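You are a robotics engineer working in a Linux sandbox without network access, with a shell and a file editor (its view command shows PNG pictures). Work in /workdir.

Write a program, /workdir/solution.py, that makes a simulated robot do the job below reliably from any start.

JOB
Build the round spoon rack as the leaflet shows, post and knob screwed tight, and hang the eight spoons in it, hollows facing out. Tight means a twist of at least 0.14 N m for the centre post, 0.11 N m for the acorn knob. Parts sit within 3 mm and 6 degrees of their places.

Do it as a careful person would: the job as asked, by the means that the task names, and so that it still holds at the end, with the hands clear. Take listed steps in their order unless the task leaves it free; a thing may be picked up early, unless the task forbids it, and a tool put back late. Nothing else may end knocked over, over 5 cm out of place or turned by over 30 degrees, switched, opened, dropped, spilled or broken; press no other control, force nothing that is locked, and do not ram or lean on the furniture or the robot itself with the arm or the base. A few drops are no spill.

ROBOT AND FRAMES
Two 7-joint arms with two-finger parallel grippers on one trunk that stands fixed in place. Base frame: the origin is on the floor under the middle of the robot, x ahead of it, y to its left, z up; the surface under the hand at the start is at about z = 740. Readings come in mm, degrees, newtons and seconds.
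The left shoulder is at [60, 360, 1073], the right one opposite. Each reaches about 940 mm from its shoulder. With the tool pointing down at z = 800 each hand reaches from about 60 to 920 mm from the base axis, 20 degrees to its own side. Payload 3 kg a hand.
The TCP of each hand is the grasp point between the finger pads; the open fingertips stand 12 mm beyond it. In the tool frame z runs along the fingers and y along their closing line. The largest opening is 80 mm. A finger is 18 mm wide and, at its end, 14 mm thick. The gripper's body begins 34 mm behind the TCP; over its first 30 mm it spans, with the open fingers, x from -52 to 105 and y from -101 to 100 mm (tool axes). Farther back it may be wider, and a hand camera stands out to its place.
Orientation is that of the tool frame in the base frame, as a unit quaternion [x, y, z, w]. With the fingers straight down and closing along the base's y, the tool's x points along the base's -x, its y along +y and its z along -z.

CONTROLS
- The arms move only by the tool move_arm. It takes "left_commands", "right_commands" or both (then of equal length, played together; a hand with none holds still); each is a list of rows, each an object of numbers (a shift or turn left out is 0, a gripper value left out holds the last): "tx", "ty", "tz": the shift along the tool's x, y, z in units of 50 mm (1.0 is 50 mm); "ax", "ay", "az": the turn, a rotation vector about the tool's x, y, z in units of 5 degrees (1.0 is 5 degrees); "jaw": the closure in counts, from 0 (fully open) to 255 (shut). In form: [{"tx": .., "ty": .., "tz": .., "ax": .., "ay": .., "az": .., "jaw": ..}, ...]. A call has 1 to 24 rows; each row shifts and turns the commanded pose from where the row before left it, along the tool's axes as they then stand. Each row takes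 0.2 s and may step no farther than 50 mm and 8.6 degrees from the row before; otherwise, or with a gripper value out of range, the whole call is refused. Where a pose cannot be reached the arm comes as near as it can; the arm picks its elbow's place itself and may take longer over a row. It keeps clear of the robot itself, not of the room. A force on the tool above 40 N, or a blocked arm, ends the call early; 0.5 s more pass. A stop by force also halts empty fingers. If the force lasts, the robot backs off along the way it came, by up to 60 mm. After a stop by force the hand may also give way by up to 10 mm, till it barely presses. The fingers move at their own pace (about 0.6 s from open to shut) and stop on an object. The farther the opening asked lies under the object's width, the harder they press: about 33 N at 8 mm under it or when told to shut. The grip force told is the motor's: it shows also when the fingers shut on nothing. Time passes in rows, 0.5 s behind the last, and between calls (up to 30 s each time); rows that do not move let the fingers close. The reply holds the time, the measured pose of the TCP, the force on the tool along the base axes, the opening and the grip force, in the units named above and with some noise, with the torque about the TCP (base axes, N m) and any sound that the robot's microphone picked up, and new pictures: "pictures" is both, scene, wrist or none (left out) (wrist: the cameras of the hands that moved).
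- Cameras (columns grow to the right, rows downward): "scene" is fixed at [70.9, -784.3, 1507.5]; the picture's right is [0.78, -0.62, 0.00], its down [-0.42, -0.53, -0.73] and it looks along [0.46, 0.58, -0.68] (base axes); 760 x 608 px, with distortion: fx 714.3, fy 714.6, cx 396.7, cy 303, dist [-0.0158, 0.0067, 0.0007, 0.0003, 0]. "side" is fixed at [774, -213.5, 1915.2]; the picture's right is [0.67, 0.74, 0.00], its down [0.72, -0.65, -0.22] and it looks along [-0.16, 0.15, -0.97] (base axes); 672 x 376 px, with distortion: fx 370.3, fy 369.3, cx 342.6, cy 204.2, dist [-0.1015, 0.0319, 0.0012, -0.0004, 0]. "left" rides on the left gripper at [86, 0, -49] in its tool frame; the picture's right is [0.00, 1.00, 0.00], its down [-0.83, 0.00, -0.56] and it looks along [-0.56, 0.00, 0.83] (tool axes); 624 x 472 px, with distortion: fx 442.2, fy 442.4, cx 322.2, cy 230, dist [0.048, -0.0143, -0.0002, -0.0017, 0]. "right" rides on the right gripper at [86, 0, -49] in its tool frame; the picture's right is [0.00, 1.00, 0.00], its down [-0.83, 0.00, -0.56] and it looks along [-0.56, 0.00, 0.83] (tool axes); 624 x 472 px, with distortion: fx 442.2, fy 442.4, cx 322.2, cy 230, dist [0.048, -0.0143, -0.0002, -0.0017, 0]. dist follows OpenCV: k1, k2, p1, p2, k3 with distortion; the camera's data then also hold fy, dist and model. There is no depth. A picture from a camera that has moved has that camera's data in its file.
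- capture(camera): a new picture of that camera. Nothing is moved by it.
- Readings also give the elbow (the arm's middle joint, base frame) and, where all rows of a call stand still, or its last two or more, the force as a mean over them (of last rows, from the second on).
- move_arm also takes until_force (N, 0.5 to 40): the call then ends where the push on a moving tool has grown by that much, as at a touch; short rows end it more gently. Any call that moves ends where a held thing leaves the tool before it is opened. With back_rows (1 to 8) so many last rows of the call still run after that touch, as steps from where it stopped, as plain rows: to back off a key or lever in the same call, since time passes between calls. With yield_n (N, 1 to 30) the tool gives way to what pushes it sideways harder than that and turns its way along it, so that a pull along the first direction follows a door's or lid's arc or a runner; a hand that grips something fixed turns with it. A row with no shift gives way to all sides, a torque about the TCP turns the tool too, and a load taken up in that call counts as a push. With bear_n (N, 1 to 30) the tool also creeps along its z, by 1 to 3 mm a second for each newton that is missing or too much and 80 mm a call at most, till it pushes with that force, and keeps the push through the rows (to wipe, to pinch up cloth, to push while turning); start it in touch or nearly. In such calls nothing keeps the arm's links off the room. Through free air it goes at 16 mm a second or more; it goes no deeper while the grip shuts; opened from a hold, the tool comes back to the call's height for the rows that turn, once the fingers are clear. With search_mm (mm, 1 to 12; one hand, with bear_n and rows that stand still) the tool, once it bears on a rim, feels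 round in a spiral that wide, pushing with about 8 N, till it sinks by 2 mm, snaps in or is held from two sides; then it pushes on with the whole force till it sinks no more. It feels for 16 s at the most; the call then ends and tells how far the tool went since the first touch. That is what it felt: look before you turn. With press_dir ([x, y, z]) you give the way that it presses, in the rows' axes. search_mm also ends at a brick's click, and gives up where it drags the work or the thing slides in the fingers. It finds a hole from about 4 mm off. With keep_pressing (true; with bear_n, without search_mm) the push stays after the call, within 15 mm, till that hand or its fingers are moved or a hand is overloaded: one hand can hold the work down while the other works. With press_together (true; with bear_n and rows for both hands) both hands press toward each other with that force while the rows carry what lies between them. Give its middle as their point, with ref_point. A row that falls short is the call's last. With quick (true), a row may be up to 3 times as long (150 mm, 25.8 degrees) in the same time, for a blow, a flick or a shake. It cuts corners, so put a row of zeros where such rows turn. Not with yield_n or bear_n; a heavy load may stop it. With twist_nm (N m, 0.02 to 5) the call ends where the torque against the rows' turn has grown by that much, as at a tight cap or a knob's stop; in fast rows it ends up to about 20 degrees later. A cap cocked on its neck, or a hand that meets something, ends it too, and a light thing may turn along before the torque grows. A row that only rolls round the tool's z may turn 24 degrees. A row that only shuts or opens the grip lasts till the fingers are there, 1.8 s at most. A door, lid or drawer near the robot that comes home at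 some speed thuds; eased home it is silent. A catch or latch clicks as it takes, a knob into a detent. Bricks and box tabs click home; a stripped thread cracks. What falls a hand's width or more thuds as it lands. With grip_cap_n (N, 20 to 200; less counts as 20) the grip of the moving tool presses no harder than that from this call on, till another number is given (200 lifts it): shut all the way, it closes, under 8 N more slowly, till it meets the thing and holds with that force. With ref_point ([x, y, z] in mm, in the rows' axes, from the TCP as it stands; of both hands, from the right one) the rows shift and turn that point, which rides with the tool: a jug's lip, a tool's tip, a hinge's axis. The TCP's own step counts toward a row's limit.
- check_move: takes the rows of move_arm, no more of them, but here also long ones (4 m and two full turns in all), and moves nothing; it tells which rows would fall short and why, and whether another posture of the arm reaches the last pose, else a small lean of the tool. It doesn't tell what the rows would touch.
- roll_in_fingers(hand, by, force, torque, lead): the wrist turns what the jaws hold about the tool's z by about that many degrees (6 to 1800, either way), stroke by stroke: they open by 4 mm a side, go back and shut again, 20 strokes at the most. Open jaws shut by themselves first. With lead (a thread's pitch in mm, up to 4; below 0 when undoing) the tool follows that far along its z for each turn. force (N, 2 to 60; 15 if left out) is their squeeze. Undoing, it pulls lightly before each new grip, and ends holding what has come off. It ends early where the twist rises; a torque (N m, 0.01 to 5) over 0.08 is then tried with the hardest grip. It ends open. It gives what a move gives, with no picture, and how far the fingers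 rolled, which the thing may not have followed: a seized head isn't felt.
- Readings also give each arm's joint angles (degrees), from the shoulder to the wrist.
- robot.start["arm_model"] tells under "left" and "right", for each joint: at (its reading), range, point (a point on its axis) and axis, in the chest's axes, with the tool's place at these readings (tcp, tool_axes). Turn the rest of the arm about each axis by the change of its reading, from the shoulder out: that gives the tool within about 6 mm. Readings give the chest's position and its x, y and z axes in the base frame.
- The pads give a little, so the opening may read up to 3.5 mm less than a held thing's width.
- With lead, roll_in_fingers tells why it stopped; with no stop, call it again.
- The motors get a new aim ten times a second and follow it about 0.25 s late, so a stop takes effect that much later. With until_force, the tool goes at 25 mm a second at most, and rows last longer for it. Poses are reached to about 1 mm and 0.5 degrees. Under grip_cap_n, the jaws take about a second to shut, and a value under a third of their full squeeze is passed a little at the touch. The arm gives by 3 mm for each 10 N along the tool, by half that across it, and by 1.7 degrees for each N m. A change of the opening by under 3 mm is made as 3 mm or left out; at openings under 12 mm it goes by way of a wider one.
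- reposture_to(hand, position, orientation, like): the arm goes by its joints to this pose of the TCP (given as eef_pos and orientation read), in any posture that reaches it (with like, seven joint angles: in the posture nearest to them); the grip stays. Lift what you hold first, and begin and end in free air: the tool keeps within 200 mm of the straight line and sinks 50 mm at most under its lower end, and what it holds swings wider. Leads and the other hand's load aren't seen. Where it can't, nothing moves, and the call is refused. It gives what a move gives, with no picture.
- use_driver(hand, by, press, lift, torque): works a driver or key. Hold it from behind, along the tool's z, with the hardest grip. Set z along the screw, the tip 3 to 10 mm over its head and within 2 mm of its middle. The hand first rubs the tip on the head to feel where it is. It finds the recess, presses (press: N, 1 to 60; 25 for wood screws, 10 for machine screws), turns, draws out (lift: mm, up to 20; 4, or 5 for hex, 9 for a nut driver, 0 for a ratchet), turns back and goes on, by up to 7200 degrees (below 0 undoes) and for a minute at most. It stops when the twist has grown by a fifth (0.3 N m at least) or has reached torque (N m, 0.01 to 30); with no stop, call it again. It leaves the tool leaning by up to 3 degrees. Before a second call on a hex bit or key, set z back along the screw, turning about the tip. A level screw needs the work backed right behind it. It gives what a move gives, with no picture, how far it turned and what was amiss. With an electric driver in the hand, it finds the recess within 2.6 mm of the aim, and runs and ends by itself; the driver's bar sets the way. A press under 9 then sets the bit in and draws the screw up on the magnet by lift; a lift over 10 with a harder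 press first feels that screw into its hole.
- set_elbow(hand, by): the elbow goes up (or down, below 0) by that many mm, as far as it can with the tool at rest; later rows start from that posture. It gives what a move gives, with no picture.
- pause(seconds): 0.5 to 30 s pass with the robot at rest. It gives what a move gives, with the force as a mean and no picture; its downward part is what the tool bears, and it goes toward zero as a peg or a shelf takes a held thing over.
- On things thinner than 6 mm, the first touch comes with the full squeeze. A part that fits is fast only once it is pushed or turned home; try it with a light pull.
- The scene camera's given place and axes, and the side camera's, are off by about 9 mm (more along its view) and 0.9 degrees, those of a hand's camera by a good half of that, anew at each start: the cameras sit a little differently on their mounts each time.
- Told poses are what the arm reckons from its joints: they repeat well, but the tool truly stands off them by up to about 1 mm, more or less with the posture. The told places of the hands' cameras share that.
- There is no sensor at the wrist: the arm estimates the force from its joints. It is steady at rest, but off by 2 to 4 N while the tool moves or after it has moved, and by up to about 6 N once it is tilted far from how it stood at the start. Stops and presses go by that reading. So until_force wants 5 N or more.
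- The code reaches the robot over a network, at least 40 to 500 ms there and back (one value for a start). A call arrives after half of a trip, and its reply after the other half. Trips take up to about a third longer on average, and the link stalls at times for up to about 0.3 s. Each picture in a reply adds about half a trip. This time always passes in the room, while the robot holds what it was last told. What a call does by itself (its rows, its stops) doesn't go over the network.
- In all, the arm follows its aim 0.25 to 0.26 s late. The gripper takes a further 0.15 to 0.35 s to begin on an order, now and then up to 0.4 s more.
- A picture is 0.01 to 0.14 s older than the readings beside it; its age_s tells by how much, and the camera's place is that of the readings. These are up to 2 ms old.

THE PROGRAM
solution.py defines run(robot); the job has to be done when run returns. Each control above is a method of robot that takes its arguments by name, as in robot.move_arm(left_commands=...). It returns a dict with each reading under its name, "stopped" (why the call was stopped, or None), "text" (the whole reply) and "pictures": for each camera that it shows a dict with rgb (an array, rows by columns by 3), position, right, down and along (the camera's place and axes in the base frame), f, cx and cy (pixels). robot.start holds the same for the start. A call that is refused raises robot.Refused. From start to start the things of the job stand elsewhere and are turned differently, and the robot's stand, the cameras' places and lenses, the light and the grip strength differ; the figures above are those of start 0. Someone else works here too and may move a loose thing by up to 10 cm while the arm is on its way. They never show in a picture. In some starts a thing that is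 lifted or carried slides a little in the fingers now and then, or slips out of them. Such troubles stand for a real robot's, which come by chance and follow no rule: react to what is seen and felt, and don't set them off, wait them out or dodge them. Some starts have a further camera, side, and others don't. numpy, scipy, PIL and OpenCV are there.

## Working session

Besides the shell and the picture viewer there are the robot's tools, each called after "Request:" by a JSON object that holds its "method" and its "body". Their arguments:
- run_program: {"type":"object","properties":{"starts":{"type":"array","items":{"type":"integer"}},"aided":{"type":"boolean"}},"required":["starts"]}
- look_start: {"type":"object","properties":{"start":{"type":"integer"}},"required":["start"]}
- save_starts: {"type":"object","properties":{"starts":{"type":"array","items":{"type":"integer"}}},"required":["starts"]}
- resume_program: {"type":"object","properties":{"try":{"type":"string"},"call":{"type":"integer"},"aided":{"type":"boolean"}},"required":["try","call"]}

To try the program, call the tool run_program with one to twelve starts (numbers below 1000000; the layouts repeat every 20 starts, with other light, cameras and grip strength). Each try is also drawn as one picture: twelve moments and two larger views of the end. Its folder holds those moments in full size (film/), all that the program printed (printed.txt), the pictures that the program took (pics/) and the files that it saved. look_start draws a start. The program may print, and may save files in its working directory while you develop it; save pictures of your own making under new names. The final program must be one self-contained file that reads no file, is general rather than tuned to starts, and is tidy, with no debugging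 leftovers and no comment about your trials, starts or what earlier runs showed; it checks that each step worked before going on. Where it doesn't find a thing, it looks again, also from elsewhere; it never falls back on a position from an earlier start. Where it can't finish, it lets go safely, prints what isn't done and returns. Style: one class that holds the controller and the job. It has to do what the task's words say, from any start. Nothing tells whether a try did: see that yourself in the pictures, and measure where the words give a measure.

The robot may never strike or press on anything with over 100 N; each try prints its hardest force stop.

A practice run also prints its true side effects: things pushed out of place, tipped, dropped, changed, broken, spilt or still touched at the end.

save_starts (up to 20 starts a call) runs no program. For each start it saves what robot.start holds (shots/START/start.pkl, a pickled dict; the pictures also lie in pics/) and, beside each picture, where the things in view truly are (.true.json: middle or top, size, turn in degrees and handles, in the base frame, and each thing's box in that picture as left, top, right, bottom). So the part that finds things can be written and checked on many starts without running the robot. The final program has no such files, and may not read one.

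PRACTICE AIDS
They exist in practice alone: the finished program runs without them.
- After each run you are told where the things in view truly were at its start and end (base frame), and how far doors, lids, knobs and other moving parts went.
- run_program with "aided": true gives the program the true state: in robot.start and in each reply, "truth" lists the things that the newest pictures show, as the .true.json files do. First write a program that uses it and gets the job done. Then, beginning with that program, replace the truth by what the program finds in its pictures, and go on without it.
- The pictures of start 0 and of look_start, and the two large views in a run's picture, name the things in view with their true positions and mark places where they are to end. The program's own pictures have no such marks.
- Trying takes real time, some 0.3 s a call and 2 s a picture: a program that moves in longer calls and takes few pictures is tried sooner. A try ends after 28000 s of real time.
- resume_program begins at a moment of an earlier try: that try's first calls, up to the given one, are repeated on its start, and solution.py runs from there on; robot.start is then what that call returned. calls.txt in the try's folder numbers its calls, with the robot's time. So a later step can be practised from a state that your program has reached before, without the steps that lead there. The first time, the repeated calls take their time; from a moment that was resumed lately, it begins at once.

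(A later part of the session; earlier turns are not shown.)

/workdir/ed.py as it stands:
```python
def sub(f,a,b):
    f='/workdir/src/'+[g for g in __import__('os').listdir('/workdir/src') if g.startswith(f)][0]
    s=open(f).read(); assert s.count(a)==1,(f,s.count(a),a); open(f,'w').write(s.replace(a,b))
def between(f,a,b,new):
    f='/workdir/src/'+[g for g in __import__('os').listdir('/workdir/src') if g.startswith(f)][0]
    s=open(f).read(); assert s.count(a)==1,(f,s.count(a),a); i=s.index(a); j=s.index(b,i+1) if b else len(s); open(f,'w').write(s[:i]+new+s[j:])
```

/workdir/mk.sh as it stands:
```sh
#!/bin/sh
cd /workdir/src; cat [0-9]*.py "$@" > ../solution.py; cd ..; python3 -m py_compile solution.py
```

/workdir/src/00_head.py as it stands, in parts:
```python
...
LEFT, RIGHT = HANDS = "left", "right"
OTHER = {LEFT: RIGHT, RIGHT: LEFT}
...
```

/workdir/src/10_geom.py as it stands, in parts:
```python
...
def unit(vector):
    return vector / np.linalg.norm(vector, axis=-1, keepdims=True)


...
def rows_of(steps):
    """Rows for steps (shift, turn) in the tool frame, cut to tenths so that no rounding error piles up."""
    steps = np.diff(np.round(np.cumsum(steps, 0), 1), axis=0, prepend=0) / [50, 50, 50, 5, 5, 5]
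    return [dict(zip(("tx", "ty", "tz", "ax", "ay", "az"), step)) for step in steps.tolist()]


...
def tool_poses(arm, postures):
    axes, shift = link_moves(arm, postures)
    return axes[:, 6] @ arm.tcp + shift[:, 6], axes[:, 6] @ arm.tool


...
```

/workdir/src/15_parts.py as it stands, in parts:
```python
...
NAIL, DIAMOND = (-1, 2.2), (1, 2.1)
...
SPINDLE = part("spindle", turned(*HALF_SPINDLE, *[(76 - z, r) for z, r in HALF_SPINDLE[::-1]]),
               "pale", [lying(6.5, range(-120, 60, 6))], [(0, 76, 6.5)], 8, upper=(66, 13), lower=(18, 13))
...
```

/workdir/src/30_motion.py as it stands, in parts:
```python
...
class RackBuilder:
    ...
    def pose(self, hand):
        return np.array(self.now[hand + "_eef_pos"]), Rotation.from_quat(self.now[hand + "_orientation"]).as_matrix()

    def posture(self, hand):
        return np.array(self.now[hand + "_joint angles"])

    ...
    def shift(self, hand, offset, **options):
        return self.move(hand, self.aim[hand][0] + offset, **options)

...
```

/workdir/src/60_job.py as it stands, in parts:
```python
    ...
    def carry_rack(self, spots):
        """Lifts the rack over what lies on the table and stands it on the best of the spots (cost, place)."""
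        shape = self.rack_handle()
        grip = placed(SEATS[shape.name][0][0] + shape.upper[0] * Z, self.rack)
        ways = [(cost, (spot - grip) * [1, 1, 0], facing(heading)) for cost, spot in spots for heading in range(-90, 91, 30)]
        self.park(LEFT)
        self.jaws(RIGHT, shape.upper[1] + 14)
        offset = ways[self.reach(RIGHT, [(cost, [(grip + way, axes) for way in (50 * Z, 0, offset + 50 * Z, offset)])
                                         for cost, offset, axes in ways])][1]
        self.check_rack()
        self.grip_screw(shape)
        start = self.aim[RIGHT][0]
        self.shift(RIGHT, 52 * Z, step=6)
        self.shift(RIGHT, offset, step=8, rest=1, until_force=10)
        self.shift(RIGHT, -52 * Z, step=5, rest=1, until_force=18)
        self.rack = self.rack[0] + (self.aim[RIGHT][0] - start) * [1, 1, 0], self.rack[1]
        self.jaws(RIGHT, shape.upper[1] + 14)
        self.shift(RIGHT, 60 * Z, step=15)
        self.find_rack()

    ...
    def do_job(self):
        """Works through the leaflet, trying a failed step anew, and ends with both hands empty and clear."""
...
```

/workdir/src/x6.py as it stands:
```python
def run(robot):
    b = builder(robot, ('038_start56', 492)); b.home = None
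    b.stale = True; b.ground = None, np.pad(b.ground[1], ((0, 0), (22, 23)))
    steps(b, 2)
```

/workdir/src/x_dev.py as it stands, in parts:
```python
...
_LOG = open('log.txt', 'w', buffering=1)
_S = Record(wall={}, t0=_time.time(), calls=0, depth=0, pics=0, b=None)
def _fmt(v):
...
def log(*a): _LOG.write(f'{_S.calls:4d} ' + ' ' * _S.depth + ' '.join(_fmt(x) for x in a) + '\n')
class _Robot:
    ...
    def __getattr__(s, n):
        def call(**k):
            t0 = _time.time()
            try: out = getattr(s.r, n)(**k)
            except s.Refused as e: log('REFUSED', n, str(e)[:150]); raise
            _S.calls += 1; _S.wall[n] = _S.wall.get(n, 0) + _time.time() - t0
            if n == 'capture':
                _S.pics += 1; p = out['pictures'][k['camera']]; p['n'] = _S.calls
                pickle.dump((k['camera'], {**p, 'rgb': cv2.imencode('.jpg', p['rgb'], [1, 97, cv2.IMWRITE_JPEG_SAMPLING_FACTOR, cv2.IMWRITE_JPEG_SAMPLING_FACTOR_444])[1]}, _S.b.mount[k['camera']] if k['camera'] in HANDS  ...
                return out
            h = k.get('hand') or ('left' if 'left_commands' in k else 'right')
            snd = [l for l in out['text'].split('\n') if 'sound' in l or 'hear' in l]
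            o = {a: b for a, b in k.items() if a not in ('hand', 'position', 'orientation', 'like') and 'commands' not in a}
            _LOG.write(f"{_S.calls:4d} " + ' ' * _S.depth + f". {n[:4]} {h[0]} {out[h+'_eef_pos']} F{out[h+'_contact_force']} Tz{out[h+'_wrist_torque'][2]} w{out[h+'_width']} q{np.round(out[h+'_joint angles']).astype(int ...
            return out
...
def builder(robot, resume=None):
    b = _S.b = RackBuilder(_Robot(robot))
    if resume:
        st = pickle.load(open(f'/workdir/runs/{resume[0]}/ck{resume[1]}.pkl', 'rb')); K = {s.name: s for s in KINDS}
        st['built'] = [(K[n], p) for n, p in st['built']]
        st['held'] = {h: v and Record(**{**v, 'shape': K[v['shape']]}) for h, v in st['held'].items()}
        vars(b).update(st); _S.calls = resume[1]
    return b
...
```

```bash
cd /workdir && cat > t.py <<'EOF'
exec(open('ed.py').read())
sub('60','self.shift(RIGHT, -52 * Z, step=5, rest=1, until_force=18)','self.shift(RIGHT, -54 * Z, step=5, rest=1, until_force=18)')
s=open('src/x_dev.py').read()
s=s.replace("""            t0 = _time.time()
            try: out""","""            t0 = _time.time()
            if _S.drop and (o := _inject(s, n, k)): return o
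            try: out""")
s=s.replace("""                return out
            h = k""","""                if 'truth' in out: pickle.dump(out['truth'], open(f'truth{_S.calls}.pkl', 'wb'))
                return out
            h = k""")
s=s.replace("pics=0, b=None)","pics=0, b=None, drop=0, seen=None, plan=None)")
s+='''
def _inject(s, n, k):
    b = _S.b; h = k.get('hand') or ('left' if 'left_commands' in k else 'right'); held = b.held[h]
    if not held or n not in ('reposture_to', 'move_arm'): return
    if held is not _S.seen and not (b.held[LEFT] and b.held[RIGHT]):
        _S.seen = held; p = _S.drop * (0.4 if held.shape.mark is NAIL else 0.6 if held.shape is not SPINDLE else 1)
        _S.plan = _S.rng.choice(['lift', 'travel', 'travel', 'travel', 'travel']) if _S.rng.random() < p else None; _S.n = 0
    _S.n += 1
    if not (_S.plan == 'travel' and n == 'reposture_to' or _S.plan == 'lift' and _S.n == 2 and h + '_commands' in k and not b.held[OTHER[h]]): return
    plan, _S.plan, keep, _S.drop = _S.plan, None, _S.drop, 0
    way = Z
    if plan == 'travel':
        f = _S.rng.uniform(0.05, 0.75); q = b.posture(h) + np.outer([f, f + 0.05], np.array(k['like']) - b.posture(h))
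        ps, ax = tool_poses(b.arm[h], q); way = unit(ps[1] - ps[0])
        try: b.now = s.reposture_to(hand=h, position=ps[0].tolist(), orientation=Rotation.from_matrix(ax[0]).as_quat().tolist(), like=q[0].tolist())
        except s.Refused: pass
    rows = rows_of([np.r_[way @ b.pose(h)[1] * 14, 0 * Z]] * 3); rows[0]['jaw'] = 255 * (1 - (held.width + 14) / 80)
    s.move_arm(**{h + '_commands': rows}); out = s.move_arm(**{h + '_commands': [{'jaw': 255}]})
    log('DROP', held.shape.name, h, plan, out[h + '_eef_pos']); _S.drop = keep
    return {**out, 'stopped': 'the held thing left the tool'}
'''
open('src/x_dev.py','w').write(s)
open('src/x7.py','w').write('''def run(robot):
    _S.drop = 0.3; _S.rng = np.random.default_rng(int(abs(robot.start['right_eef_pos'][0]) * 10 + robot.start['pictures']['right']['rgb'].sum() % 1000))
    builder(robot).do_job()
''')
EOF
python3 t.py && ./mk.sh x_dev.py x7.py
```

```text
(no output)
```

Request:
{"method": "run_program", "body": {"starts": [41,42,43,44,45,46,47,48,49,50,53,58], "aided": true}}

```text
start 41: the program ran to its end; ended at 427 s after 186 calls; force stops 0; side effects: none; picture: runs/047_start41/film.png
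truly, at the start (base frame, mm): spoon rack foot middle [470.0, -24.0, 819.0], turned -86.0 degrees; large spoon wheel middle [524.0, -319.0, 753.0], turned 176.0 degrees; small crown wheel middle [364.0, -527.0, 751.0], turned 109.0 degrees; boxwood spindle middle [301.0, -222.0, 784.0], turned -93.0 degrees; boxwood spindle middle [299.0, -264.0, 784.0], turned -93.0 degrees; boxwood spindle middle [297.0, -306.0, 784.0], turned -93.0 degrees; boxwood spindle middle [295.0, -348.0, 784.0], turned -93.0 degrees; boxwood spindle middle [345.0, -224.0, 784.0], turned -93.0 degrees; boxwood spindle middle [343.0, -266.0, 784.0], turned -93.0 degrees; boxwood spindle middle [341.0, -308.0, 784.0], turned -93.0 degrees; boxwood spindle middle [339.0, -350.0, 784.0], turned -93.0 degrees; boxwood spoon middle [360.0, 290.0, 756.0], turned -88.0 degrees; boxwood spoon middle [361.0, 232.0, 756.0], turned -88.0 degrees; boxwood spoon middle [363.0, 175.0, 756.0], turned -88.0 degrees; boxwood spoon middle [365.0, 117.0, 756.0], turned -88.0 degrees; boxwood spoon middle [565.0, 310.0, 756.0], turned -96.0 degrees
truly, at the end (base frame, mm): spoon rack foot middle [470.0, -24.0, 819.0], turned -86.0 degrees; large spoon wheel middle [524.0, -319.0, 753.0], turned 176.0 degrees; small crown wheel middle [364.0, -527.0, 751.0], turned 109.0 degrees; boxwood spindle middle [301.0, -222.0, 784.0], turned -93.0 degrees; boxwood spindle middle [299.0, -264.0, 784.0], turned -93.0 degrees; boxwood spindle middle [297.0, -306.0, 784.0], turned -93.0 degrees; boxwood spindle middle [295.0, -348.0, 784.0], turned -93.0 degrees; boxwood spindle middle [345.0, -224.0, 784.0], turned -93.0 degrees; boxwood spindle middle [343.0, -266.0, 784.0], turned -93.0 degrees; boxwood spindle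 middle [341.0, -308.0, 784.0], turned -93.0 degrees; boxwood spindle middle [339.0, -350.0, 784.0], turned -93.0 degrees; boxwood spoon middle [360.0, 290.0, 756.0], turned -88.0 degrees; boxwood spoon middle [361.0, 232.0, 756.0], turned -88.0 degrees; boxwood spoon middle [363.0, 175.0, 756.0], turned -88.0 degrees; boxwood spoon middle [365.0, 117.0, 756.0], turned -88.0 degrees; boxwood spoon middle [565.0, 310.0, 756.0], turned -96.0 degrees
Trouble: the knob slipped out of the right hand.
Trouble: no knob is to be seen.
Trouble: no knob is to be seen.
Trouble: no knob is to be seen.
Trouble: no knob is to be seen.
Trouble: no knob is to be seen.
Not done: set the large wheel on the foot; start the centre post; tighten the centre post; set the spindles; press the crown on; start the knob; tighten the knob; hang the spoons.

start 42: the program ran to its end; ended at 1287 s after 794 calls; force stops 0; side effects: none; picture: runs/047_start42/film.png
truly, at the start (base frame, mm): spoon rack foot middle [483.0, -96.0, 819.0], turned 69.0 degrees; large spoon wheel middle [519.0, -311.0, 753.0], turned -90.0 degrees; small crown wheel middle [459.0, -504.0, 751.0], turned -105.0 degrees; boxwood spindle middle [320.0, -229.0, 784.0], turned -81.0 degrees; boxwood spindle middle [327.0, -271.0, 784.0], turned -81.0 degrees; boxwood spindle middle [333.0, -312.0, 784.0], turned -81.0 degrees; boxwood spindle middle [340.0, -354.0, 784.0], turned -81.0 degrees; boxwood spindle middle [364.0, -222.0, 784.0], turned -81.0 degrees; boxwood spindle middle [370.0, -264.0, 784.0], turned -81.0 degrees; boxwood spindle middle [377.0, -305.0, 784.0], turned -81.0 degrees; boxwood spindle middle [383.0, -347.0, 784.0], turned -81.0 degrees; boxwood spoon middle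 [367.0, 342.0, 756.0], turned -102.0 degrees; boxwood spoon middle [355.0, 285.0, 756.0], turned -102.0 degrees; boxwood spoon middle [343.0, 228.0, 756.0], turned -102.0 degrees; boxwood spoon middle [331.0, 171.0, 756.0], turned -102.0 degrees; boxwood spoon middle [584.0, 327.0, 756.0], turned -88.0 degrees
truly, at the end (base frame, mm): spoon rack foot middle [492.0, -96.0, 819.0], turned -85.0 degrees; large spoon wheel middle [492.0, -96.0, 878.0], turned 142.0 degrees; small crown wheel middle [493.0, -96.0, 944.0], turned -173.0 degrees; boxwood spindle middle [449.0, -121.0, 905.0], turned 165.0 degrees; boxwood spindle middle [444.0, -83.0, 905.0], turned 120.0 degrees; boxwood spindle middle [468.0, -53.0, 905.0], turned -50.0 degrees; boxwood spindle middle [506.0, -48.0, 905.0], turned 73.0 degrees; boxwood spindle middle [536.0, -71.0, 905.0], turned 133.0 degrees; boxwood spindle middle [541.0, -109.0, 905.0], turned 17.0 degrees; boxwood spindle middle [517.0, -139.0, 905.0], turned -28.0 degrees; boxwood spindle middle [479.0, -144.0, 905.0], turned 66.0 degrees; boxwood spoon middle [367.0, 342.0, 756.0], turned -102.0 degrees; boxwood spoon middle [355.0, 285.0, 756.0], turned -102.0 degrees; boxwood spoon middle [343.0, 228.0, 756.0], turned -102.0 degrees; boxwood spoon middle [753.0, 247.0, 745.0], turned -121.0 degrees; boxwood spoon middle [584.0, 327.0, 756.0], turned -88.0 degrees
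Trouble: the spindle slipped out of the right hand.
Trouble: the hands find no place to pass the spoon.
Trouble: the right hand finds no way to [ 508.  104. 1023.].
Trouble: the hands find no place to pass the spoon.
Trouble: the hands find no place to pass the spoon.
Trouble: the hands find no place to pass the spoon.
Trouble: the hands find no place to pass the spoon.
Not done: hang the spoons; turn the rack back.

start 43: the program ran to its end; ended at 1610 s after 893 calls; force stops 0; side effects: none; picture: runs/047_start43/film.png
truly, at the start (base frame, mm): spoon rack foot middle [657.0, -112.0, 819.0], turned 20.0 degrees; large spoon wheel middle [734.0, -339.0, 753.0], turned -89.0 degrees; small crown wheel middle [499.0, -542.0, 751.0], turned -122.0 degrees; boxwood spindle middle [453.0, -224.0, 784.0], turned -101.0 degrees; boxwood spindle middle [446.0, -265.0, 784.0], turned -101.0 degrees; boxwood spindle middle [438.0, -306.0, 784.0], turned -101.0 degrees; boxwood spindle middle [430.0, -348.0, 784.0], turned -101.0 degrees; boxwood spindle middle [497.0, -232.0, 784.0], turned -101.0 degrees; boxwood spindle middle [489.0, -273.0, 784.0], turned -101.0 degrees; boxwood spindle middle [481.0, -315.0, 784.0], turned -101.0 degrees; boxwood spindle middle [474.0, -356.0, 784.0], turned -101.0 degrees; boxwood spoon middle [489.0, 322.0, 756.0], turned -81.0 degrees; boxwood spoon middle [498.0, 265.0, 756.0], turned -81.0 degrees; boxwood spoon middle [507.0, 208.0, 756.0], turned -81.0 degrees; boxwood spoon middle [516.0, 150.0, 756.0], turned -81.0 degrees; boxwood spoon middle [705.0, 276.0, 756.0], turned -94.0 degrees
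truly, at the end (base frame, mm): spoon rack foot middle [661.0, -119.0, 819.0], turned -83.0 degrees; large spoon wheel middle [660.0, -119.0, 878.0], turned -165.0 degrees; small crown wheel middle [499.0, -542.0, 751.0], turned -122.0 degrees; boxwood spindle middle [669.0, -68.0, 905.0], turned -131.0 degrees; boxwood spindle middle [620.0, -150.0, 905.0], turned 22.0 degrees; boxwood spindle middle [630.0, -80.0, 905.0], turned -169.0 degrees; boxwood spindle middle [610.0, -112.0, 905.0], turned -133.0 degrees; boxwood spindle middle [691.0, -159.0, 905.0], turned 4.0 degrees; boxwood spindle middle [710.0, -126.0, 905.0], turned 49.0 degrees; boxwood spindle middle [700.0, -89.0, 905.0], turned 52.0 degrees; boxwood spindle middle [541.0, -239.0, 778.0], turned -128.0 degrees; boxwood spoon middle [489.0, 322.0, 756.0], turned -81.0 degrees; boxwood spoon middle [498.0, 265.0, 756.0], turned -81.0 degrees; boxwood spoon middle [507.0, 208.0, 756.0], turned -81.0 degrees; boxwood spoon middle [516.0, 150.0, 756.0], turned -81.0 degrees; boxwood spoon middle [705.0, 276.0, 756.0], turned -94.0 degrees
Trouble: the knob slipped out of the right hand.
Trouble: the post slipped out of the right hand.
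Trouble: the spindle slipped out of the right hand.
Trouble: the spindle slipped out of the right hand.
Trouble: the spindle slipped out of the right hand.
Trouble: the spindle slipped out of the left hand.
Trouble: no spindle is to be seen.
Trouble: no spindle is to be seen.
Trouble: no spindle is to be seen.
Trouble: no spindle is to be seen.
Trouble: no spindle is to be seen.
Trouble: no spindle is to be seen.
Not done: set the spindles; press the crown on; start the knob; tighten the knob; hang the spoons; turn the rack back.

start 44: the program ran to its end; ended at 2195 s after 1271 calls; force stops 0; side effects: none; picture: runs/047_start44/film.png
truly, at the start (base frame, mm): spoon rack foot middle [597.0, -12.0, 819.0], turned 65.0 degrees; large spoon wheel middle [636.0, -330.0, 753.0], turned -89.0 degrees; small crown wheel middle [434.0, -450.0, 751.0], turned -78.0 degrees; boxwood spindle middle [401.0, -143.0, 784.0], turned -102.0 degrees; boxwood spindle middle [393.0, -184.0, 784.0], turned -102.0 degrees; boxwood spindle middle [384.0, -225.0, 784.0], turned -102.0 degrees; boxwood spindle middle [376.0, -266.0, 784.0], turned -102.0 degrees; boxwood spindle middle [444.0, -152.0, 784.0], turned -102.0 degrees; boxwood spindle middle [436.0, -193.0, 784.0], turned -102.0 degrees; boxwood spindle middle [428.0, -234.0, 784.0], turned -102.0 degrees; boxwood spindle middle [419.0, -275.0, 784.0], turned -102.0 degrees; boxwood spoon middle [443.0, 309.0, 756.0], turned -90.0 degrees; boxwood spoon middle [443.0, 251.0, 756.0], turned -90.0 degrees; boxwood spoon middle [443.0, 193.0, 756.0], turned -90.0 degrees; boxwood spoon middle [443.0, 135.0, 756.0], turned -90.0 degrees; boxwood spoon middle [660.0, 299.0, 756.0], turned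 -89.0 degrees
truly, at the end (base frame, mm): spoon rack foot middle [600.0, -13.0, 819.0], turned 1.0 degrees; large spoon wheel middle [601.0, -13.0, 878.0], turned -119.0 degrees; small crown wheel middle [601.0, -13.0, 944.0], turned -29.0 degrees; boxwood spindle middle [551.0, -7.0, 905.0], turned -105.0 degrees; boxwood spindle middle [562.0, -44.0, 905.0], turned -42.0 degrees; boxwood spindle middle [595.0, -63.0, 905.0], turned 4.0 degrees; boxwood spindle middle [632.0, -52.0, 905.0], turned -41.0 degrees; boxwood spindle middle [651.0, -19.0, 905.0], turned 50.0 degrees; boxwood spindle middle [640.0, 18.0, 905.0], turned 96.0 degrees; boxwood spindle middle [607.0, 37.0, 905.0], turned 111.0 degrees; boxwood spindle middle [570.0, 26.0, 905.0], turned 134.0 degrees; boxwood spoon middle [416.0, 421.0, 745.0], turned -121.0 degrees; boxwood spoon middle [678.0, 9.0, 863.0], turned 107.0 degrees; boxwood spoon middle [579.0, 64.0, 863.0], turned -166.0 degrees; boxwood spoon middle [531.0, 26.0, 863.0], turned -119.0 degrees; boxwood spoon middle [622.0, -90.0, 863.0], turned 16.0 degrees
Trouble: the post slipped out of the left hand.
Trouble: the spoon slipped out of the left hand.
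Trouble: the spindle slipped out of the right hand.
Trouble: the crown slipped out of the right hand.
Trouble: the crown slipped out of the right hand.
Trouble: the spoon slipped out of the left hand.
Trouble: the spoon slipped out of the right hand.
Trouble: the hands find no place to pass the spoon.
Trouble: the hands find no place to pass the spoon.
Trouble: the hands find no place to pass the spoon.
Trouble: the hands find no place to pass the spoon.
Trouble: the hands find no place to pass the spoon.
Not done: hang the spoons; turn the rack back.

start 45: the program ran to its end; ended at 1413 s after 740 calls; force stops 0; side effects: none; picture: runs/047_start45/film.png
truly, at the start (base frame, mm): spoon rack foot middle [580.0, -60.0, 819.0], turned -173.0 degrees; large spoon wheel middle [613.0, -296.0, 753.0], turned 87.0 degrees; small crown wheel middle [418.0, -485.0, 751.0], turned -79.0 degrees; boxwood spindle middle [418.0, -191.0, 784.0], turned -92.0 degrees; boxwood spindle middle [417.0, -233.0, 784.0], turned -92.0 degrees; boxwood spindle middle [415.0, -275.0, 784.0], turned -92.0 degrees; boxwood spindle middle [414.0, -317.0, 784.0], turned -92.0 degrees; boxwood spindle middle [462.0, -193.0, 784.0], turned -92.0 degrees; boxwood spindle middle [461.0, -235.0, 784.0], turned -92.0 degrees; boxwood spindle middle [459.0, -277.0, 784.0], turned -92.0 degrees; boxwood spindle middle [458.0, -319.0, 784.0], turned -92.0 degrees; boxwood spoon middle [461.0, 232.0, 756.0], turned -91.0 degrees; boxwood spoon middle [460.0, 174.0, 756.0], turned -91.0 degrees; boxwood spoon middle [459.0, 116.0, 756.0], turned -91.0 degrees; boxwood spoon middle [457.0, 58.0, 756.0], turned -91.0 degrees; boxwood spoon middle [646.0, 302.0, 756.0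], turned -90.0 degrees
truly, at the end (base frame, mm): spoon rack foot middle [576.0, -55.0, 819.0], turned 75.0 degrees; large spoon wheel middle [576.0, -55.0, 878.0], turned 8.0 degrees; small crown wheel middle [418.0, -485.0, 751.0], turned -79.0 degrees; boxwood spindle middle [551.0, -12.0, 905.0], turned -145.0 degrees; boxwood spindle middle [528.0, -42.0, 905.0], turned -116.0 degrees; boxwood spindle middle [533.0, -81.0, 905.0], turned -82.0 degrees; boxwood spindle middle [564.0, -103.0, 905.0], turned -34.0 degrees; boxwood spindle middle [625.0, -68.0, 905.0], turned 52.0 degrees; boxwood spindle middle [619.0, -30.0, 905.0], turned 82.0 degrees; boxwood spindle middle [556.0, 46.0, 778.0], turned 83.0 degrees; boxwood spindle middle [589.0, -7.0, 905.0], turned 96.0 degrees; boxwood spoon middle [461.0, 232.0, 756.0], turned -91.0 degrees; boxwood spoon middle [460.0, 174.0, 756.0], turned -91.0 degrees; boxwood spoon middle [459.0, 116.0, 756.0], turned -91.0 degrees; boxwood spoon middle [475.0, 356.0, 745.0], turned -60.0 degrees; boxwood spoon middle [646.0, 302.0, 756.0], turned -90.0 degrees
Trouble: the post slipped out of the right hand.
Trouble: the spindle slipped out of the right hand.
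Trouble: the spindle slipped out of the right hand.
Trouble: no spindle is to be seen.
Trouble: no spindle is to be seen.
Trouble: no spindle is to be seen.
Trouble: no spindle is to be seen.
Trouble: no spindle is to be seen.
Not done: set the spindles; press the crown on; start the knob; tighten the knob; hang the spoons; turn the rack back.

start 46: the program ran to its end; ended at 967 s after 606 calls; force stops 0; side effects: none; picture: runs/047_start46/film.png
truly, at the start (base frame, mm): spoon rack foot middle [553.0, -174.0, 819.0], turned 5.0 degrees; large spoon wheel middle [642.0, -373.0, 753.0], turned -87.0 degrees; small crown wheel middle [472.0, -562.0, 751.0], turned -87.0 degrees; boxwood spindle middle [371.0, -187.0, 784.0], turned -91.0 degrees; boxwood spindle middle [371.0, -229.0, 784.0], turned -91.0 degrees; boxwood spindle middle [370.0, -271.0, 784.0], turned -91.0 degrees; boxwood spindle middle [369.0, -313.0, 784.0], turned -91.0 degrees; boxwood spindle middle [415.0, -187.0, 784.0], turned -91.0 degrees; boxwood spindle middle [415.0, -229.0, 784.0], turned -91.0 degrees; boxwood spindle middle [414.0, -271.0, 784.0], turned -91.0 degrees; boxwood spindle middle [413.0, -313.0, 784.0], turned -91.0 degrees; boxwood spoon middle [465.0, 276.0, 756.0], turned -92.0 degrees; boxwood spoon middle [463.0, 218.0, 756.0], turned -92.0 degrees; boxwood spoon middle [461.0, 160.0, 756.0], turned -92.0 degrees; boxwood spoon middle [460.0, 102.0, 756.0], turned -92.0 degrees; boxwood spoon middle [650.0, 262.0, 756.0], turned -95.0 degrees
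truly, at the end (base frame, mm): spoon rack foot middle [552.0, -174.0, 819.0], turned -102.0 degrees; large spoon wheel middle [552.0, -174.0, 878.0], turned -164.0 degrees; small crown wheel middle [472.0, -562.0, 751.0], turned -87.0 degrees; boxwood spindle middle [426.0, -141.0, 747.0], turned -54.0 degrees; boxwood spindle middle [558.0, -124.0, 905.0], turned -166.0 degrees; boxwood spindle middle [522.0, -135.0, 905.0], turned -118.0 degrees; boxwood spindle middle [502.0, -168.0, 905.0], turned -75.0 degrees; boxwood spindle middle [584.0, -213.0, 905.0], turned 16.0 degrees; boxwood spindle middle [444.0, -198.0, 747.0], turned 179.0 degrees; boxwood spindle middle [603.0, -179.0, 905.0], turned 63.0 degrees; boxwood spindle middle [592.0, -142.0, 905.0], turned 108.0 degrees; boxwood spoon middle [465.0, 276.0, 756.0], turned -92.0 degrees; boxwood spoon middle [463.0, 218.0, 756.0], turned -92.0 degrees; boxwood spoon middle [461.0, 160.0, 756.0], turned -92.0 degrees; boxwood spoon middle [460.0, 102.0, 756.0], turned -92.0 degrees; boxwood spoon middle [650.0, 262.0, 756.0], turned -95.0 degrees
Trouble: the wheel slipped out of the right hand.
Trouble: the spindle slipped out of the right hand.
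Trouble: the spindle slipped out of the right hand.
Trouble: the right hand met something on its way down.
Trouble: the right hand met something on its way down.
Trouble: the right hand met something on its way down.
Trouble: the right hand met something on its way down.
Trouble: the right hand met something on its way down.
Trouble: the right hand met something on its way down.
Not done: set the spindles; press the crown on; start the knob; tighten the knob; hang the spoons; turn the rack back.

start 47: the program ran to its end; ended at 944 s after 409 calls; force stops 0; side effects: none; picture: runs/047_start47/film.png
truly, at the start (base frame, mm): spoon rack foot middle [554.0, 41.0, 819.0], turned 16.0 degrees; large spoon wheel middle [658.0, -277.0, 753.0], turned 6.0 degrees; small crown wheel middle [449.0, -402.0, 751.0], turned 92.0 degrees; boxwood spindle middle [428.0, -133.0, 784.0], turned -87.0 degrees; boxwood spindle middle [430.0, -175.0, 784.0], turned -87.0 degrees; boxwood spindle middle [432.0, -217.0, 784.0], turned -87.0 degrees; boxwood spindle middle [435.0, -259.0, 784.0], turned -87.0 degrees; boxwood spindle middle [472.0, -131.0, 784.0], turned -87.0 degrees; boxwood spindle middle [474.0, -173.0, 784.0], turned -87.0 degrees; boxwood spindle middle [476.0, -214.0, 784.0], turned -87.0 degrees; boxwood spindle middle [479.0, -256.0, 784.0], turned -87.0 degrees; boxwood spoon middle [390.0, 379.0, 756.0], turned -87.0 degrees; boxwood spoon middle [393.0, 321.0, 756.0], turned -87.0 degrees; boxwood spoon middle [396.0, 263.0, 756.0], turned -87.0 degrees; boxwood spoon middle [399.0, 205.0, 756.0], turned -87.0 degrees; boxwood spoon middle [567.0, 368.0, 756.0], turned -87.0 degrees
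truly, at the end (base frame, mm): spoon rack foot middle [554.0, 41.0, 819.0], turned 16.0 degrees; large spoon wheel middle [553.0, 40.0, 878.0], turned 23.0 degrees; small crown wheel middle [449.0, -402.0, 751.0], turned 92.0 degrees; boxwood spindle middle [428.0, -133.0, 784.0], turned -87.0 degrees; boxwood spindle middle [430.0, -175.0, 784.0], turned -87.0 degrees; boxwood spindle middle [432.0, -217.0, 784.0], turned -87.0 degrees; boxwood spindle middle [435.0, -259.0, 784.0], turned -87.0 degrees; boxwood spindle middle [472.0, -131.0, 784.0], turned -87.0 degrees; boxwood spindle middle [474.0, -173.0, 784.0], turned -87.0 degrees; boxwood spindle middle [476.0, -214.0, 784.0], turned -87.0 degrees; boxwood spindle middle [479.0, -256.0, 784.0], turned -87.0 degrees; boxwood spoon middle [390.0, 379.0, 756.0], turned -87.0 degrees; boxwood spoon middle [393.0, 321.0, 756.0], turned -87.0 degrees; boxwood spoon middle [396.0, 263.0, 756.0], turned -87.0 degrees; boxwood spoon middle [399.0, 205.0, 756.0], turned -87.0 degrees; boxwood spoon middle [567.0, 368.0, 756.0], turned -87.0 degrees
Trouble: the knob slipped out of the left hand.
Trouble: the knob slipped out of the left hand.
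Trouble: the post is not where it was.
Trouble: the post is not where it was.
Trouble: the post is not where it was.
Trouble: the post is not where it was.
Trouble: the post is not where it was.
Trouble: the post is not where it was.
Not done: start the centre post; tighten the centre post; set the spindles; press the crown on; start the knob; tighten the knob; hang the spoons.

start 48: the program ran to its end; ended at 3683 s after 1814 calls; force stops 0; side effects: none; picture: runs/047_start48/film.png
truly, at the start (base frame, mm): spoon rack foot middle [622.0, -39.0, 819.0], turned -109.0 degrees; large spoon wheel middle [609.0, -308.0, 753.0], turned -89.0 degrees; small crown wheel middle [467.0, -556.0, 751.0], turned -28.0 degrees; boxwood spindle middle [404.0, -218.0, 784.0], turned -88.0 degrees; boxwood spindle middle [406.0, -260.0, 784.0], turned -88.0 degrees; boxwood spindle middle [407.0, -302.0, 784.0], turned -88.0 degrees; boxwood spindle middle [408.0, -344.0, 784.0], turned -88.0 degrees; boxwood spindle middle [448.0, -216.0, 784.0], turned -88.0 degrees; boxwood spindle middle [450.0, -258.0, 784.0], turned -88.0 degrees; boxwood spindle middle [451.0, -300.0, 784.0], turned -88.0 degrees; boxwood spindle middle [452.0, -342.0, 784.0], turned -88.0 degrees; boxwood spoon middle [435.0, 267.0, 756.0], turned -82.0 degrees; boxwood spoon middle [443.0, 210.0, 756.0], turned -82.0 degrees; boxwood spoon middle [452.0, 152.0, 756.0], turned -82.0 degrees; boxwood spoon middle [460.0, 95.0, 756.0], turned -82.0 degrees; boxwood spoon middle [703.0, 292.0, 756.0], turned -105.0 degrees
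truly, at the end (base frame, mm): spoon rack foot middle [623.0, -39.0, 819.0], turned -116.0 degrees; large spoon wheel middle [624.0, -39.0, 878.0], turned -65.0 degrees; small crown wheel middle [624.0, -39.0, 944.0], turned 70.0 degrees; boxwood spindle middle [626.0, -89.0, 905.0], turned -17.0 degrees; boxwood spindle middle [590.0, -76.0, 905.0], turned -63.0 degrees; boxwood spindle middle [574.0, -41.0, 905.0], turned -61.0 degrees; boxwood spindle middle [661.0, -73.0, 905.0], turned -148.0 degrees; boxwood spindle middle [587.0, -5.0, 905.0], turned -177.0 degrees; boxwood spindle middle [622.0, 11.0, 905.0], turned 164.0 degrees; boxwood spindle middle [658.0, -2.0, 905.0], turned 122.0 degrees; boxwood spindle middle [674.0, -37.0, 905.0], turned -20.0 degrees; boxwood spoon middle [697.0, -5.0, 863.0], turned 114.0 degrees; boxwood spoon middle [652.0, 37.0, 863.0], turned 162.0 degrees; boxwood spoon middle [549.0, -11.0, 863.0], turned -111.0 degrees; boxwood spoon middle [590.0, 34.0, 863.0], turned -157.0 degrees; boxwood spoon middle [657.0, -112.0, 863.0], turned 25.0 degrees
Trouble: the post slipped out of the right hand.
Trouble: the spoon slipped out of the left hand.
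Trouble: the spindle slipped out of the right hand.
Trouble: the spindle slipped out of the right hand.
Trouble: the spindle slipped out of the left hand.
Trouble: no hand can get at the spindle.
Trouble: the spindle slipped out of the right hand.
Trouble: the spindle slipped out of the right hand.
Trouble: the spindle slipped out of the left hand.
Trouble: the spoon slipped out of the left hand.
Trouble: the spoon slipped out of the left hand.
Trouble: the spoon slipped out of the left hand.
Trouble: the spoon slipped out of the left hand.
Trouble: the spoon slipped out of the left hand.
The rack is built and its eight spoons hang in it.

start 49: the program ran to its end; ended at 2658 s after 1566 calls; force stops 0; side effects: none; picture: runs/047_start49/film.png
truly, at the start (base frame, mm): spoon rack foot middle [565.0, -205.0, 819.0], turned -170.0 degrees; large spoon wheel middle [570.0, -456.0, 753.0], turned -85.0 degrees; small crown wheel middle [380.0, -566.0, 751.0], turned -86.0 degrees; boxwood spindle middle [352.0, -329.0, 784.0], turned -80.0 degrees; boxwood spindle middle [359.0, -370.0, 784.0], turned -80.0 degrees; boxwood spindle middle [367.0, -412.0, 784.0], turned -80.0 degrees; boxwood spindle middle [374.0, -453.0, 784.0], turned -80.0 degrees; boxwood spindle middle [396.0, -321.0, 784.0], turned -80.0 degrees; boxwood spindle middle [403.0, -363.0, 784.0], turned -80.0 degrees; boxwood spindle middle [410.0, -404.0, 784.0], turned -80.0 degrees; boxwood spindle middle [417.0, -446.0, 784.0], turned -80.0 degrees; boxwood spoon middle [413.0, 228.0, 756.0], turned -96.0 degrees; boxwood spoon middle [407.0, 170.0, 756.0], turned -96.0 degrees; boxwood spoon middle [401.0, 112.0, 756.0], turned -96.0 degrees; boxwood spoon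 middle [394.0, 55.0, 756.0], turned -96.0 degrees; boxwood spoon middle [618.0, 180.0, 756.0], turned -97.0 degrees
truly, at the end (base frame, mm): spoon rack foot middle [565.0, -209.0, 819.0], turned 158.0 degrees; large spoon wheel middle [565.0, -208.0, 878.0], turned -85.0 degrees; small crown wheel middle [565.0, -208.0, 944.0], turned 5.0 degrees; boxwood spindle middle [588.0, -252.0, 905.0], turned 61.0 degrees; boxwood spindle middle [550.0, -255.0, 905.0], turned -17.0 degrees; boxwood spindle middle [520.0, -231.0, 905.0], turned 11.0 degrees; boxwood spindle middle [613.0, -223.0, 905.0], turned 137.0 degrees; boxwood spindle middle [517.0, -192.0, 905.0], turned -96.0 degrees; boxwood spindle middle [542.0, -163.0, 905.0], turned 180.0 degrees; boxwood spindle middle [580.0, -160.0, 905.0], turned 152.0 degrees; boxwood spindle middle [610.0, -185.0, 905.0], turned 155.0 degrees; boxwood spoon middle [571.0, -288.0, 863.0], turned 5.0 degrees; boxwood spoon middle [486.0, -101.0, 745.0], turned 113.0 degrees; boxwood spoon middle [645.0, -201.0, 863.0], turned 95.0 degrees; boxwood spoon middle [617.0, -147.0, 863.0], turned 140.0 degrees; boxwood spoon middle [626.0, -260.0, 863.0], turned 50.0 degrees
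Trouble: the knob slipped out of the right hand.
Trouble: the spindle slipped out of the right hand.
Trouble: the spindle slipped out of the right hand.
Trouble: the spindle slipped out of the right hand.
Trouble: the spoon slipped out of the left hand.
Trouble: the spoon slipped out of the left hand.
Trouble: the spoon slipped out of the right hand.
Trouble: the spoon slipped out of the right hand.
Trouble: the spoon slipped out of the right hand.
Trouble: the left hand met something on its way down.
Trouble: the left hand met something on its way down.
Trouble: the left hand met something on its way down.
Trouble: the left hand met something on its way down.
Trouble: the left hand met something on its way down.
Trouble: the left hand met something on its way down.
Not done: hang the spoons.

start 50: the program ran to its end; ended at 2380 s after 1239 calls; force stops 0; side effects: none; picture: runs/047_start50/film.png
truly, at the start (base frame, mm): spoon rack foot middle [616.0, -17.0, 819.0], turned -25.0 degrees; large spoon wheel middle [596.0, -239.0, 753.0], turned -167.0 degrees; small crown wheel middle [462.0, -543.0, 751.0], turned 151.0 degrees; boxwood spindle middle [370.0, -240.0, 784.0], turned -89.0 degrees; boxwood spindle middle [371.0, -282.0, 784.0], turned -89.0 degrees; boxwood spindle middle [372.0, -324.0, 784.0], turned -89.0 degrees; boxwood spindle middle [373.0, -366.0, 784.0], turned -89.0 degrees; boxwood spindle middle [414.0, -239.0, 784.0], turned -89.0 degrees; boxwood spindle middle [415.0, -281.0, 784.0], turned -89.0 degrees; boxwood spindle middle [416.0, -323.0, 784.0], turned -89.0 degrees; boxwood spindle middle [417.0, -365.0, 784.0], turned -89.0 degrees; boxwood spoon middle [441.0, 344.0, 756.0], turned -83.0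 degrees; boxwood spoon middle [448.0, 287.0, 756.0], turned -83.0 degrees; boxwood spoon middle [456.0, 229.0, 756.0], turned -83.0 degrees; boxwood spoon middle [463.0, 172.0, 756.0], turned -83.0 degrees; boxwood spoon middle [647.0, 293.0, 756.0], turned -92.0 degrees
truly, at the end (base frame, mm): spoon rack foot middle [620.0, -13.0, 819.0], turned 150.0 degrees; large spoon wheel middle [620.0, -13.0, 878.0], turned 25.0 degrees; small crown wheel middle [620.0, -14.0, 944.0], turned 70.0 degrees; boxwood spindle middle [583.0, 20.0, 905.0], turned -152.0 degrees; boxwood spindle middle [618.0, 36.0, 905.0], turned -154.0 degrees; boxwood spindle middle [654.0, 24.0, 905.0], turned 163.0 degrees; boxwood spindle middle [570.0, -16.0, 905.0], turned -12.0 degrees; boxwood spindle middle [670.0, -11.0, 905.0], turned 29.0 degrees; boxwood spindle middle [657.0, -47.0, 905.0], turned 15.0 degrees; boxwood spindle middle [623.0, -64.0, 905.0], turned -13.0 degrees; boxwood spindle middle [587.0, -51.0, 905.0], turned -20.0 degrees; boxwood spoon middle [438.0, 350.0, 756.0], turned -84.0 degrees; boxwood spoon middle [504.0, 129.0, 745.0], turned -44.0 degrees; boxwood spoon middle [593.0, -89.0, 863.0], turned -19.0 degrees; boxwood spoon middle [695.0, -40.0, 863.0], turned 71.0 degrees; boxwood spoon middle [605.0, 270.0, 754.0], turned -100.0 degrees
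Trouble: the post slipped out of the left hand.
Trouble: the spoon slipped out of the left hand.
Trouble: the spindle slipped out of the right hand.
Trouble: the spindle slipped out of the right hand.
Trouble: the spindle slipped out of the right hand.
Trouble: the spindle slipped out of the left hand.
Trouble: the spoon slipped out of the right hand.
Trouble: the left hand missed the spoon.
Trouble: the left hand missed the spoon.
Trouble: the left hand missed the spoon.
Trouble: the spoon slipped out of the left hand.
Trouble: the spoon slipped out of the left hand.
Not done: hang the spoons; turn the rack back.

start 53: the program ran to its end; ended at 362 s after 195 calls; force stops 0; side effects: none; picture: runs/047_start53/film.png
truly, at the start (base frame, mm): spoon rack foot middle [591.0, 3.0, 819.0], turned -61.0 degrees; large spoon wheel middle [642.0, -222.0, 753.0], turned -98.0 degrees; small crown wheel middle [551.0, -446.0, 751.0], turned -169.0 degrees; boxwood spindle middle [411.0, -111.0, 784.0], turned -99.0 degrees; boxwood spindle middle [404.0, -153.0, 784.0], turned -99.0 degrees; boxwood spindle middle [398.0, -194.0, 784.0], turned -99.0 degrees; boxwood spindle middle [391.0, -236.0, 784.0], turned -99.0 degrees; boxwood spindle middle [454.0, -118.0, 784.0], turned -99.0 degrees; boxwood spindle middle [448.0, -160.0, 784.0], turned -99.0 degrees; boxwood spindle middle [441.0, -201.0, 784.0], turned -99.0 degrees; boxwood spindle middle [435.0, -243.0, 784.0], turned -99.0 degrees; boxwood spoon middle [459.0, 439.0, 756.0], turned -89.0 degrees; boxwood spoon middle [460.0, 382.0, 756.0], turned -89.0 degrees; boxwood spoon middle [461.0, 324.0, 756.0], turned -89.0 degrees; boxwood spoon middle [462.0, 266.0, 756.0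], turned -89.0 degrees; boxwood spoon middle [646.0, 403.0, 756.0], turned -91.0 degrees
truly, at the end (base frame, mm): spoon rack foot middle [591.0, 3.0, 819.0], turned -61.0 degrees; large spoon wheel middle [591.0, 4.0, 878.0], turned -113.0 degrees; small crown wheel middle [551.0, -446.0, 751.0], turned -169.0 degrees; boxwood spindle middle [411.0, -111.0, 784.0], turned -99.0 degrees; boxwood spindle middle [404.0, -153.0, 784.0], turned -99.0 degrees; boxwood spindle middle [398.0, -194.0, 784.0], turned -99.0 degrees; boxwood spindle middle [391.0, -236.0, 784.0], turned -99.0 degrees; boxwood spindle middle [454.0, -118.0, 784.0], turned -99.0 degrees; boxwood spindle middle [448.0, -160.0, 784.0], turned -99.0 degrees; boxwood spindle middle [441.0, -201.0, 784.0], turned -99.0 degrees; boxwood spindle middle [435.0, -243.0, 784.0], turned -99.0 degrees; boxwood spoon middle [459.0, 439.0, 756.0], turned -89.0 degrees; boxwood spoon middle [460.0, 382.0, 756.0], turned -89.0 degrees; boxwood spoon middle [461.0, 324.0, 756.0], turned -89.0 degrees; boxwood spoon middle [462.0, 266.0, 756.0], turned -89.0 degrees; boxwood spoon middle [646.0, 403.0, 756.0], turned -91.0 degrees
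Trouble: the knob is not where it was.
Trouble: the post slipped out of the right hand.
Trouble: no hand can get at the post.
Trouble: no hand can get at the post.
Trouble: no hand can get at the post.
Trouble: no hand can get at the post.
Trouble: no hand can get at the post.
Trouble: no hand can get at the post.
Not done: start the centre post; tighten the centre post; set the spindles; press the crown on; start the knob; tighten the knob; hang the spoons.

start 58: the program ran to its end; ended at 1713 s after 835 calls; force stops 0; side effects: none; picture: runs/047_start58/film.png
truly, at the start (base frame, mm): spoon rack foot middle [619.0, 73.0, 819.0], turned 42.0 degrees; large spoon wheel middle [618.0, -171.0, 753.0], turned -90.0 degrees; small crown wheel middle [465.0, -444.0, 751.0], turned 55.0 degrees; boxwood spindle middle [416.0, -69.0, 784.0], turned -89.0 degrees; boxwood spindle middle [417.0, -111.0, 784.0], turned -89.0 degrees; boxwood spindle middle [417.0, -153.0, 784.0], turned -89.0 degrees; boxwood spindle middle [418.0, -195.0, 784.0], turned -89.0 degrees; boxwood spindle middle [460.0, -68.0, 784.0], turned -89.0 degrees; boxwood spindle middle [461.0, -110.0, 784.0], turned -89.0 degrees; boxwood spindle middle [461.0, -152.0, 784.0], turned -89.0 degrees; boxwood spindle middle [462.0, -194.0, 784.0], turned -89.0 degrees; boxwood spoon middle [445.0, 416.0, 756.0], turned -96.0 degrees; boxwood spoon middle [439.0, 358.0, 756.0], turned -96.0 degrees; boxwood spoon middle [433.0, 301.0, 756.0], turned -96.0 degrees; boxwood spoon middle [426.0, 243.0, 756.0], turned -96.0 degrees; boxwood spoon middle [645.0, 389.0, 756.0], turned -93.0 degrees
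truly, at the end (base frame, mm): spoon rack foot middle [616.0, 79.0, 819.0], turned -51.0 degrees; large spoon wheel middle [616.0, 80.0, 878.0], turned -158.0 degrees; small crown wheel middle [465.0, -444.0, 751.0], turned 55.0 degrees; boxwood spindle middle [565.0, 34.0, 884.0], turned -137.0 degrees; boxwood spindle middle [386.0, 209.0, 750.0], turned 19.0 degrees; boxwood spindle middle [617.0, 130.0, 905.0], turned -140.0 degrees; boxwood spindle middle [582.0, 116.0, 905.0], turned 15.0 degrees; boxwood spindle middle [652.0, 114.0, 905.0], turned 86.0 degrees; boxwood spindle middle [522.0, 5.0, 747.0], turned -17.0 degrees; boxwood spindle middle [667.0, 80.0, 905.0], turned 70.0 degrees; boxwood spindle middle [652.0, 44.0, 905.0], turned 67.0 degrees; boxwood spoon middle [446.0, 440.0, 751.0], turned -120.0 degrees; boxwood spoon middle [438.0, 358.0, 756.0], turned -96.0 degrees; boxwood spoon middle [432.0, 301.0, 756.0], turned -96.0 degrees; boxwood spoon middle [426.0, 245.0, 756.0], turned -98.0 degrees; boxwood spoon middle [645.0, 389.0, 756.0], turned -93.0 degrees
Trouble: the spindle slipped out of the right hand.
Trouble: the spindle slipped out of the right hand.
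Trouble: the spindle slipped out of the right hand.
Trouble: the spindle slipped out of the right hand.
Trouble: the spindle slipped out of the right hand.
Trouble: the spindle slipped out of the left hand.
Trouble: the spindle slipped out of the left hand.
Trouble: the left hand met something on its way down.
Trouble: the left hand met something on its way down.
Trouble: the left hand met something on its way down.
Trouble: the left hand met something on its way down.
Not done: set the spindles; press the crown on; start the knob; tighten the knob; hang the spoons; turn the rack back.
```

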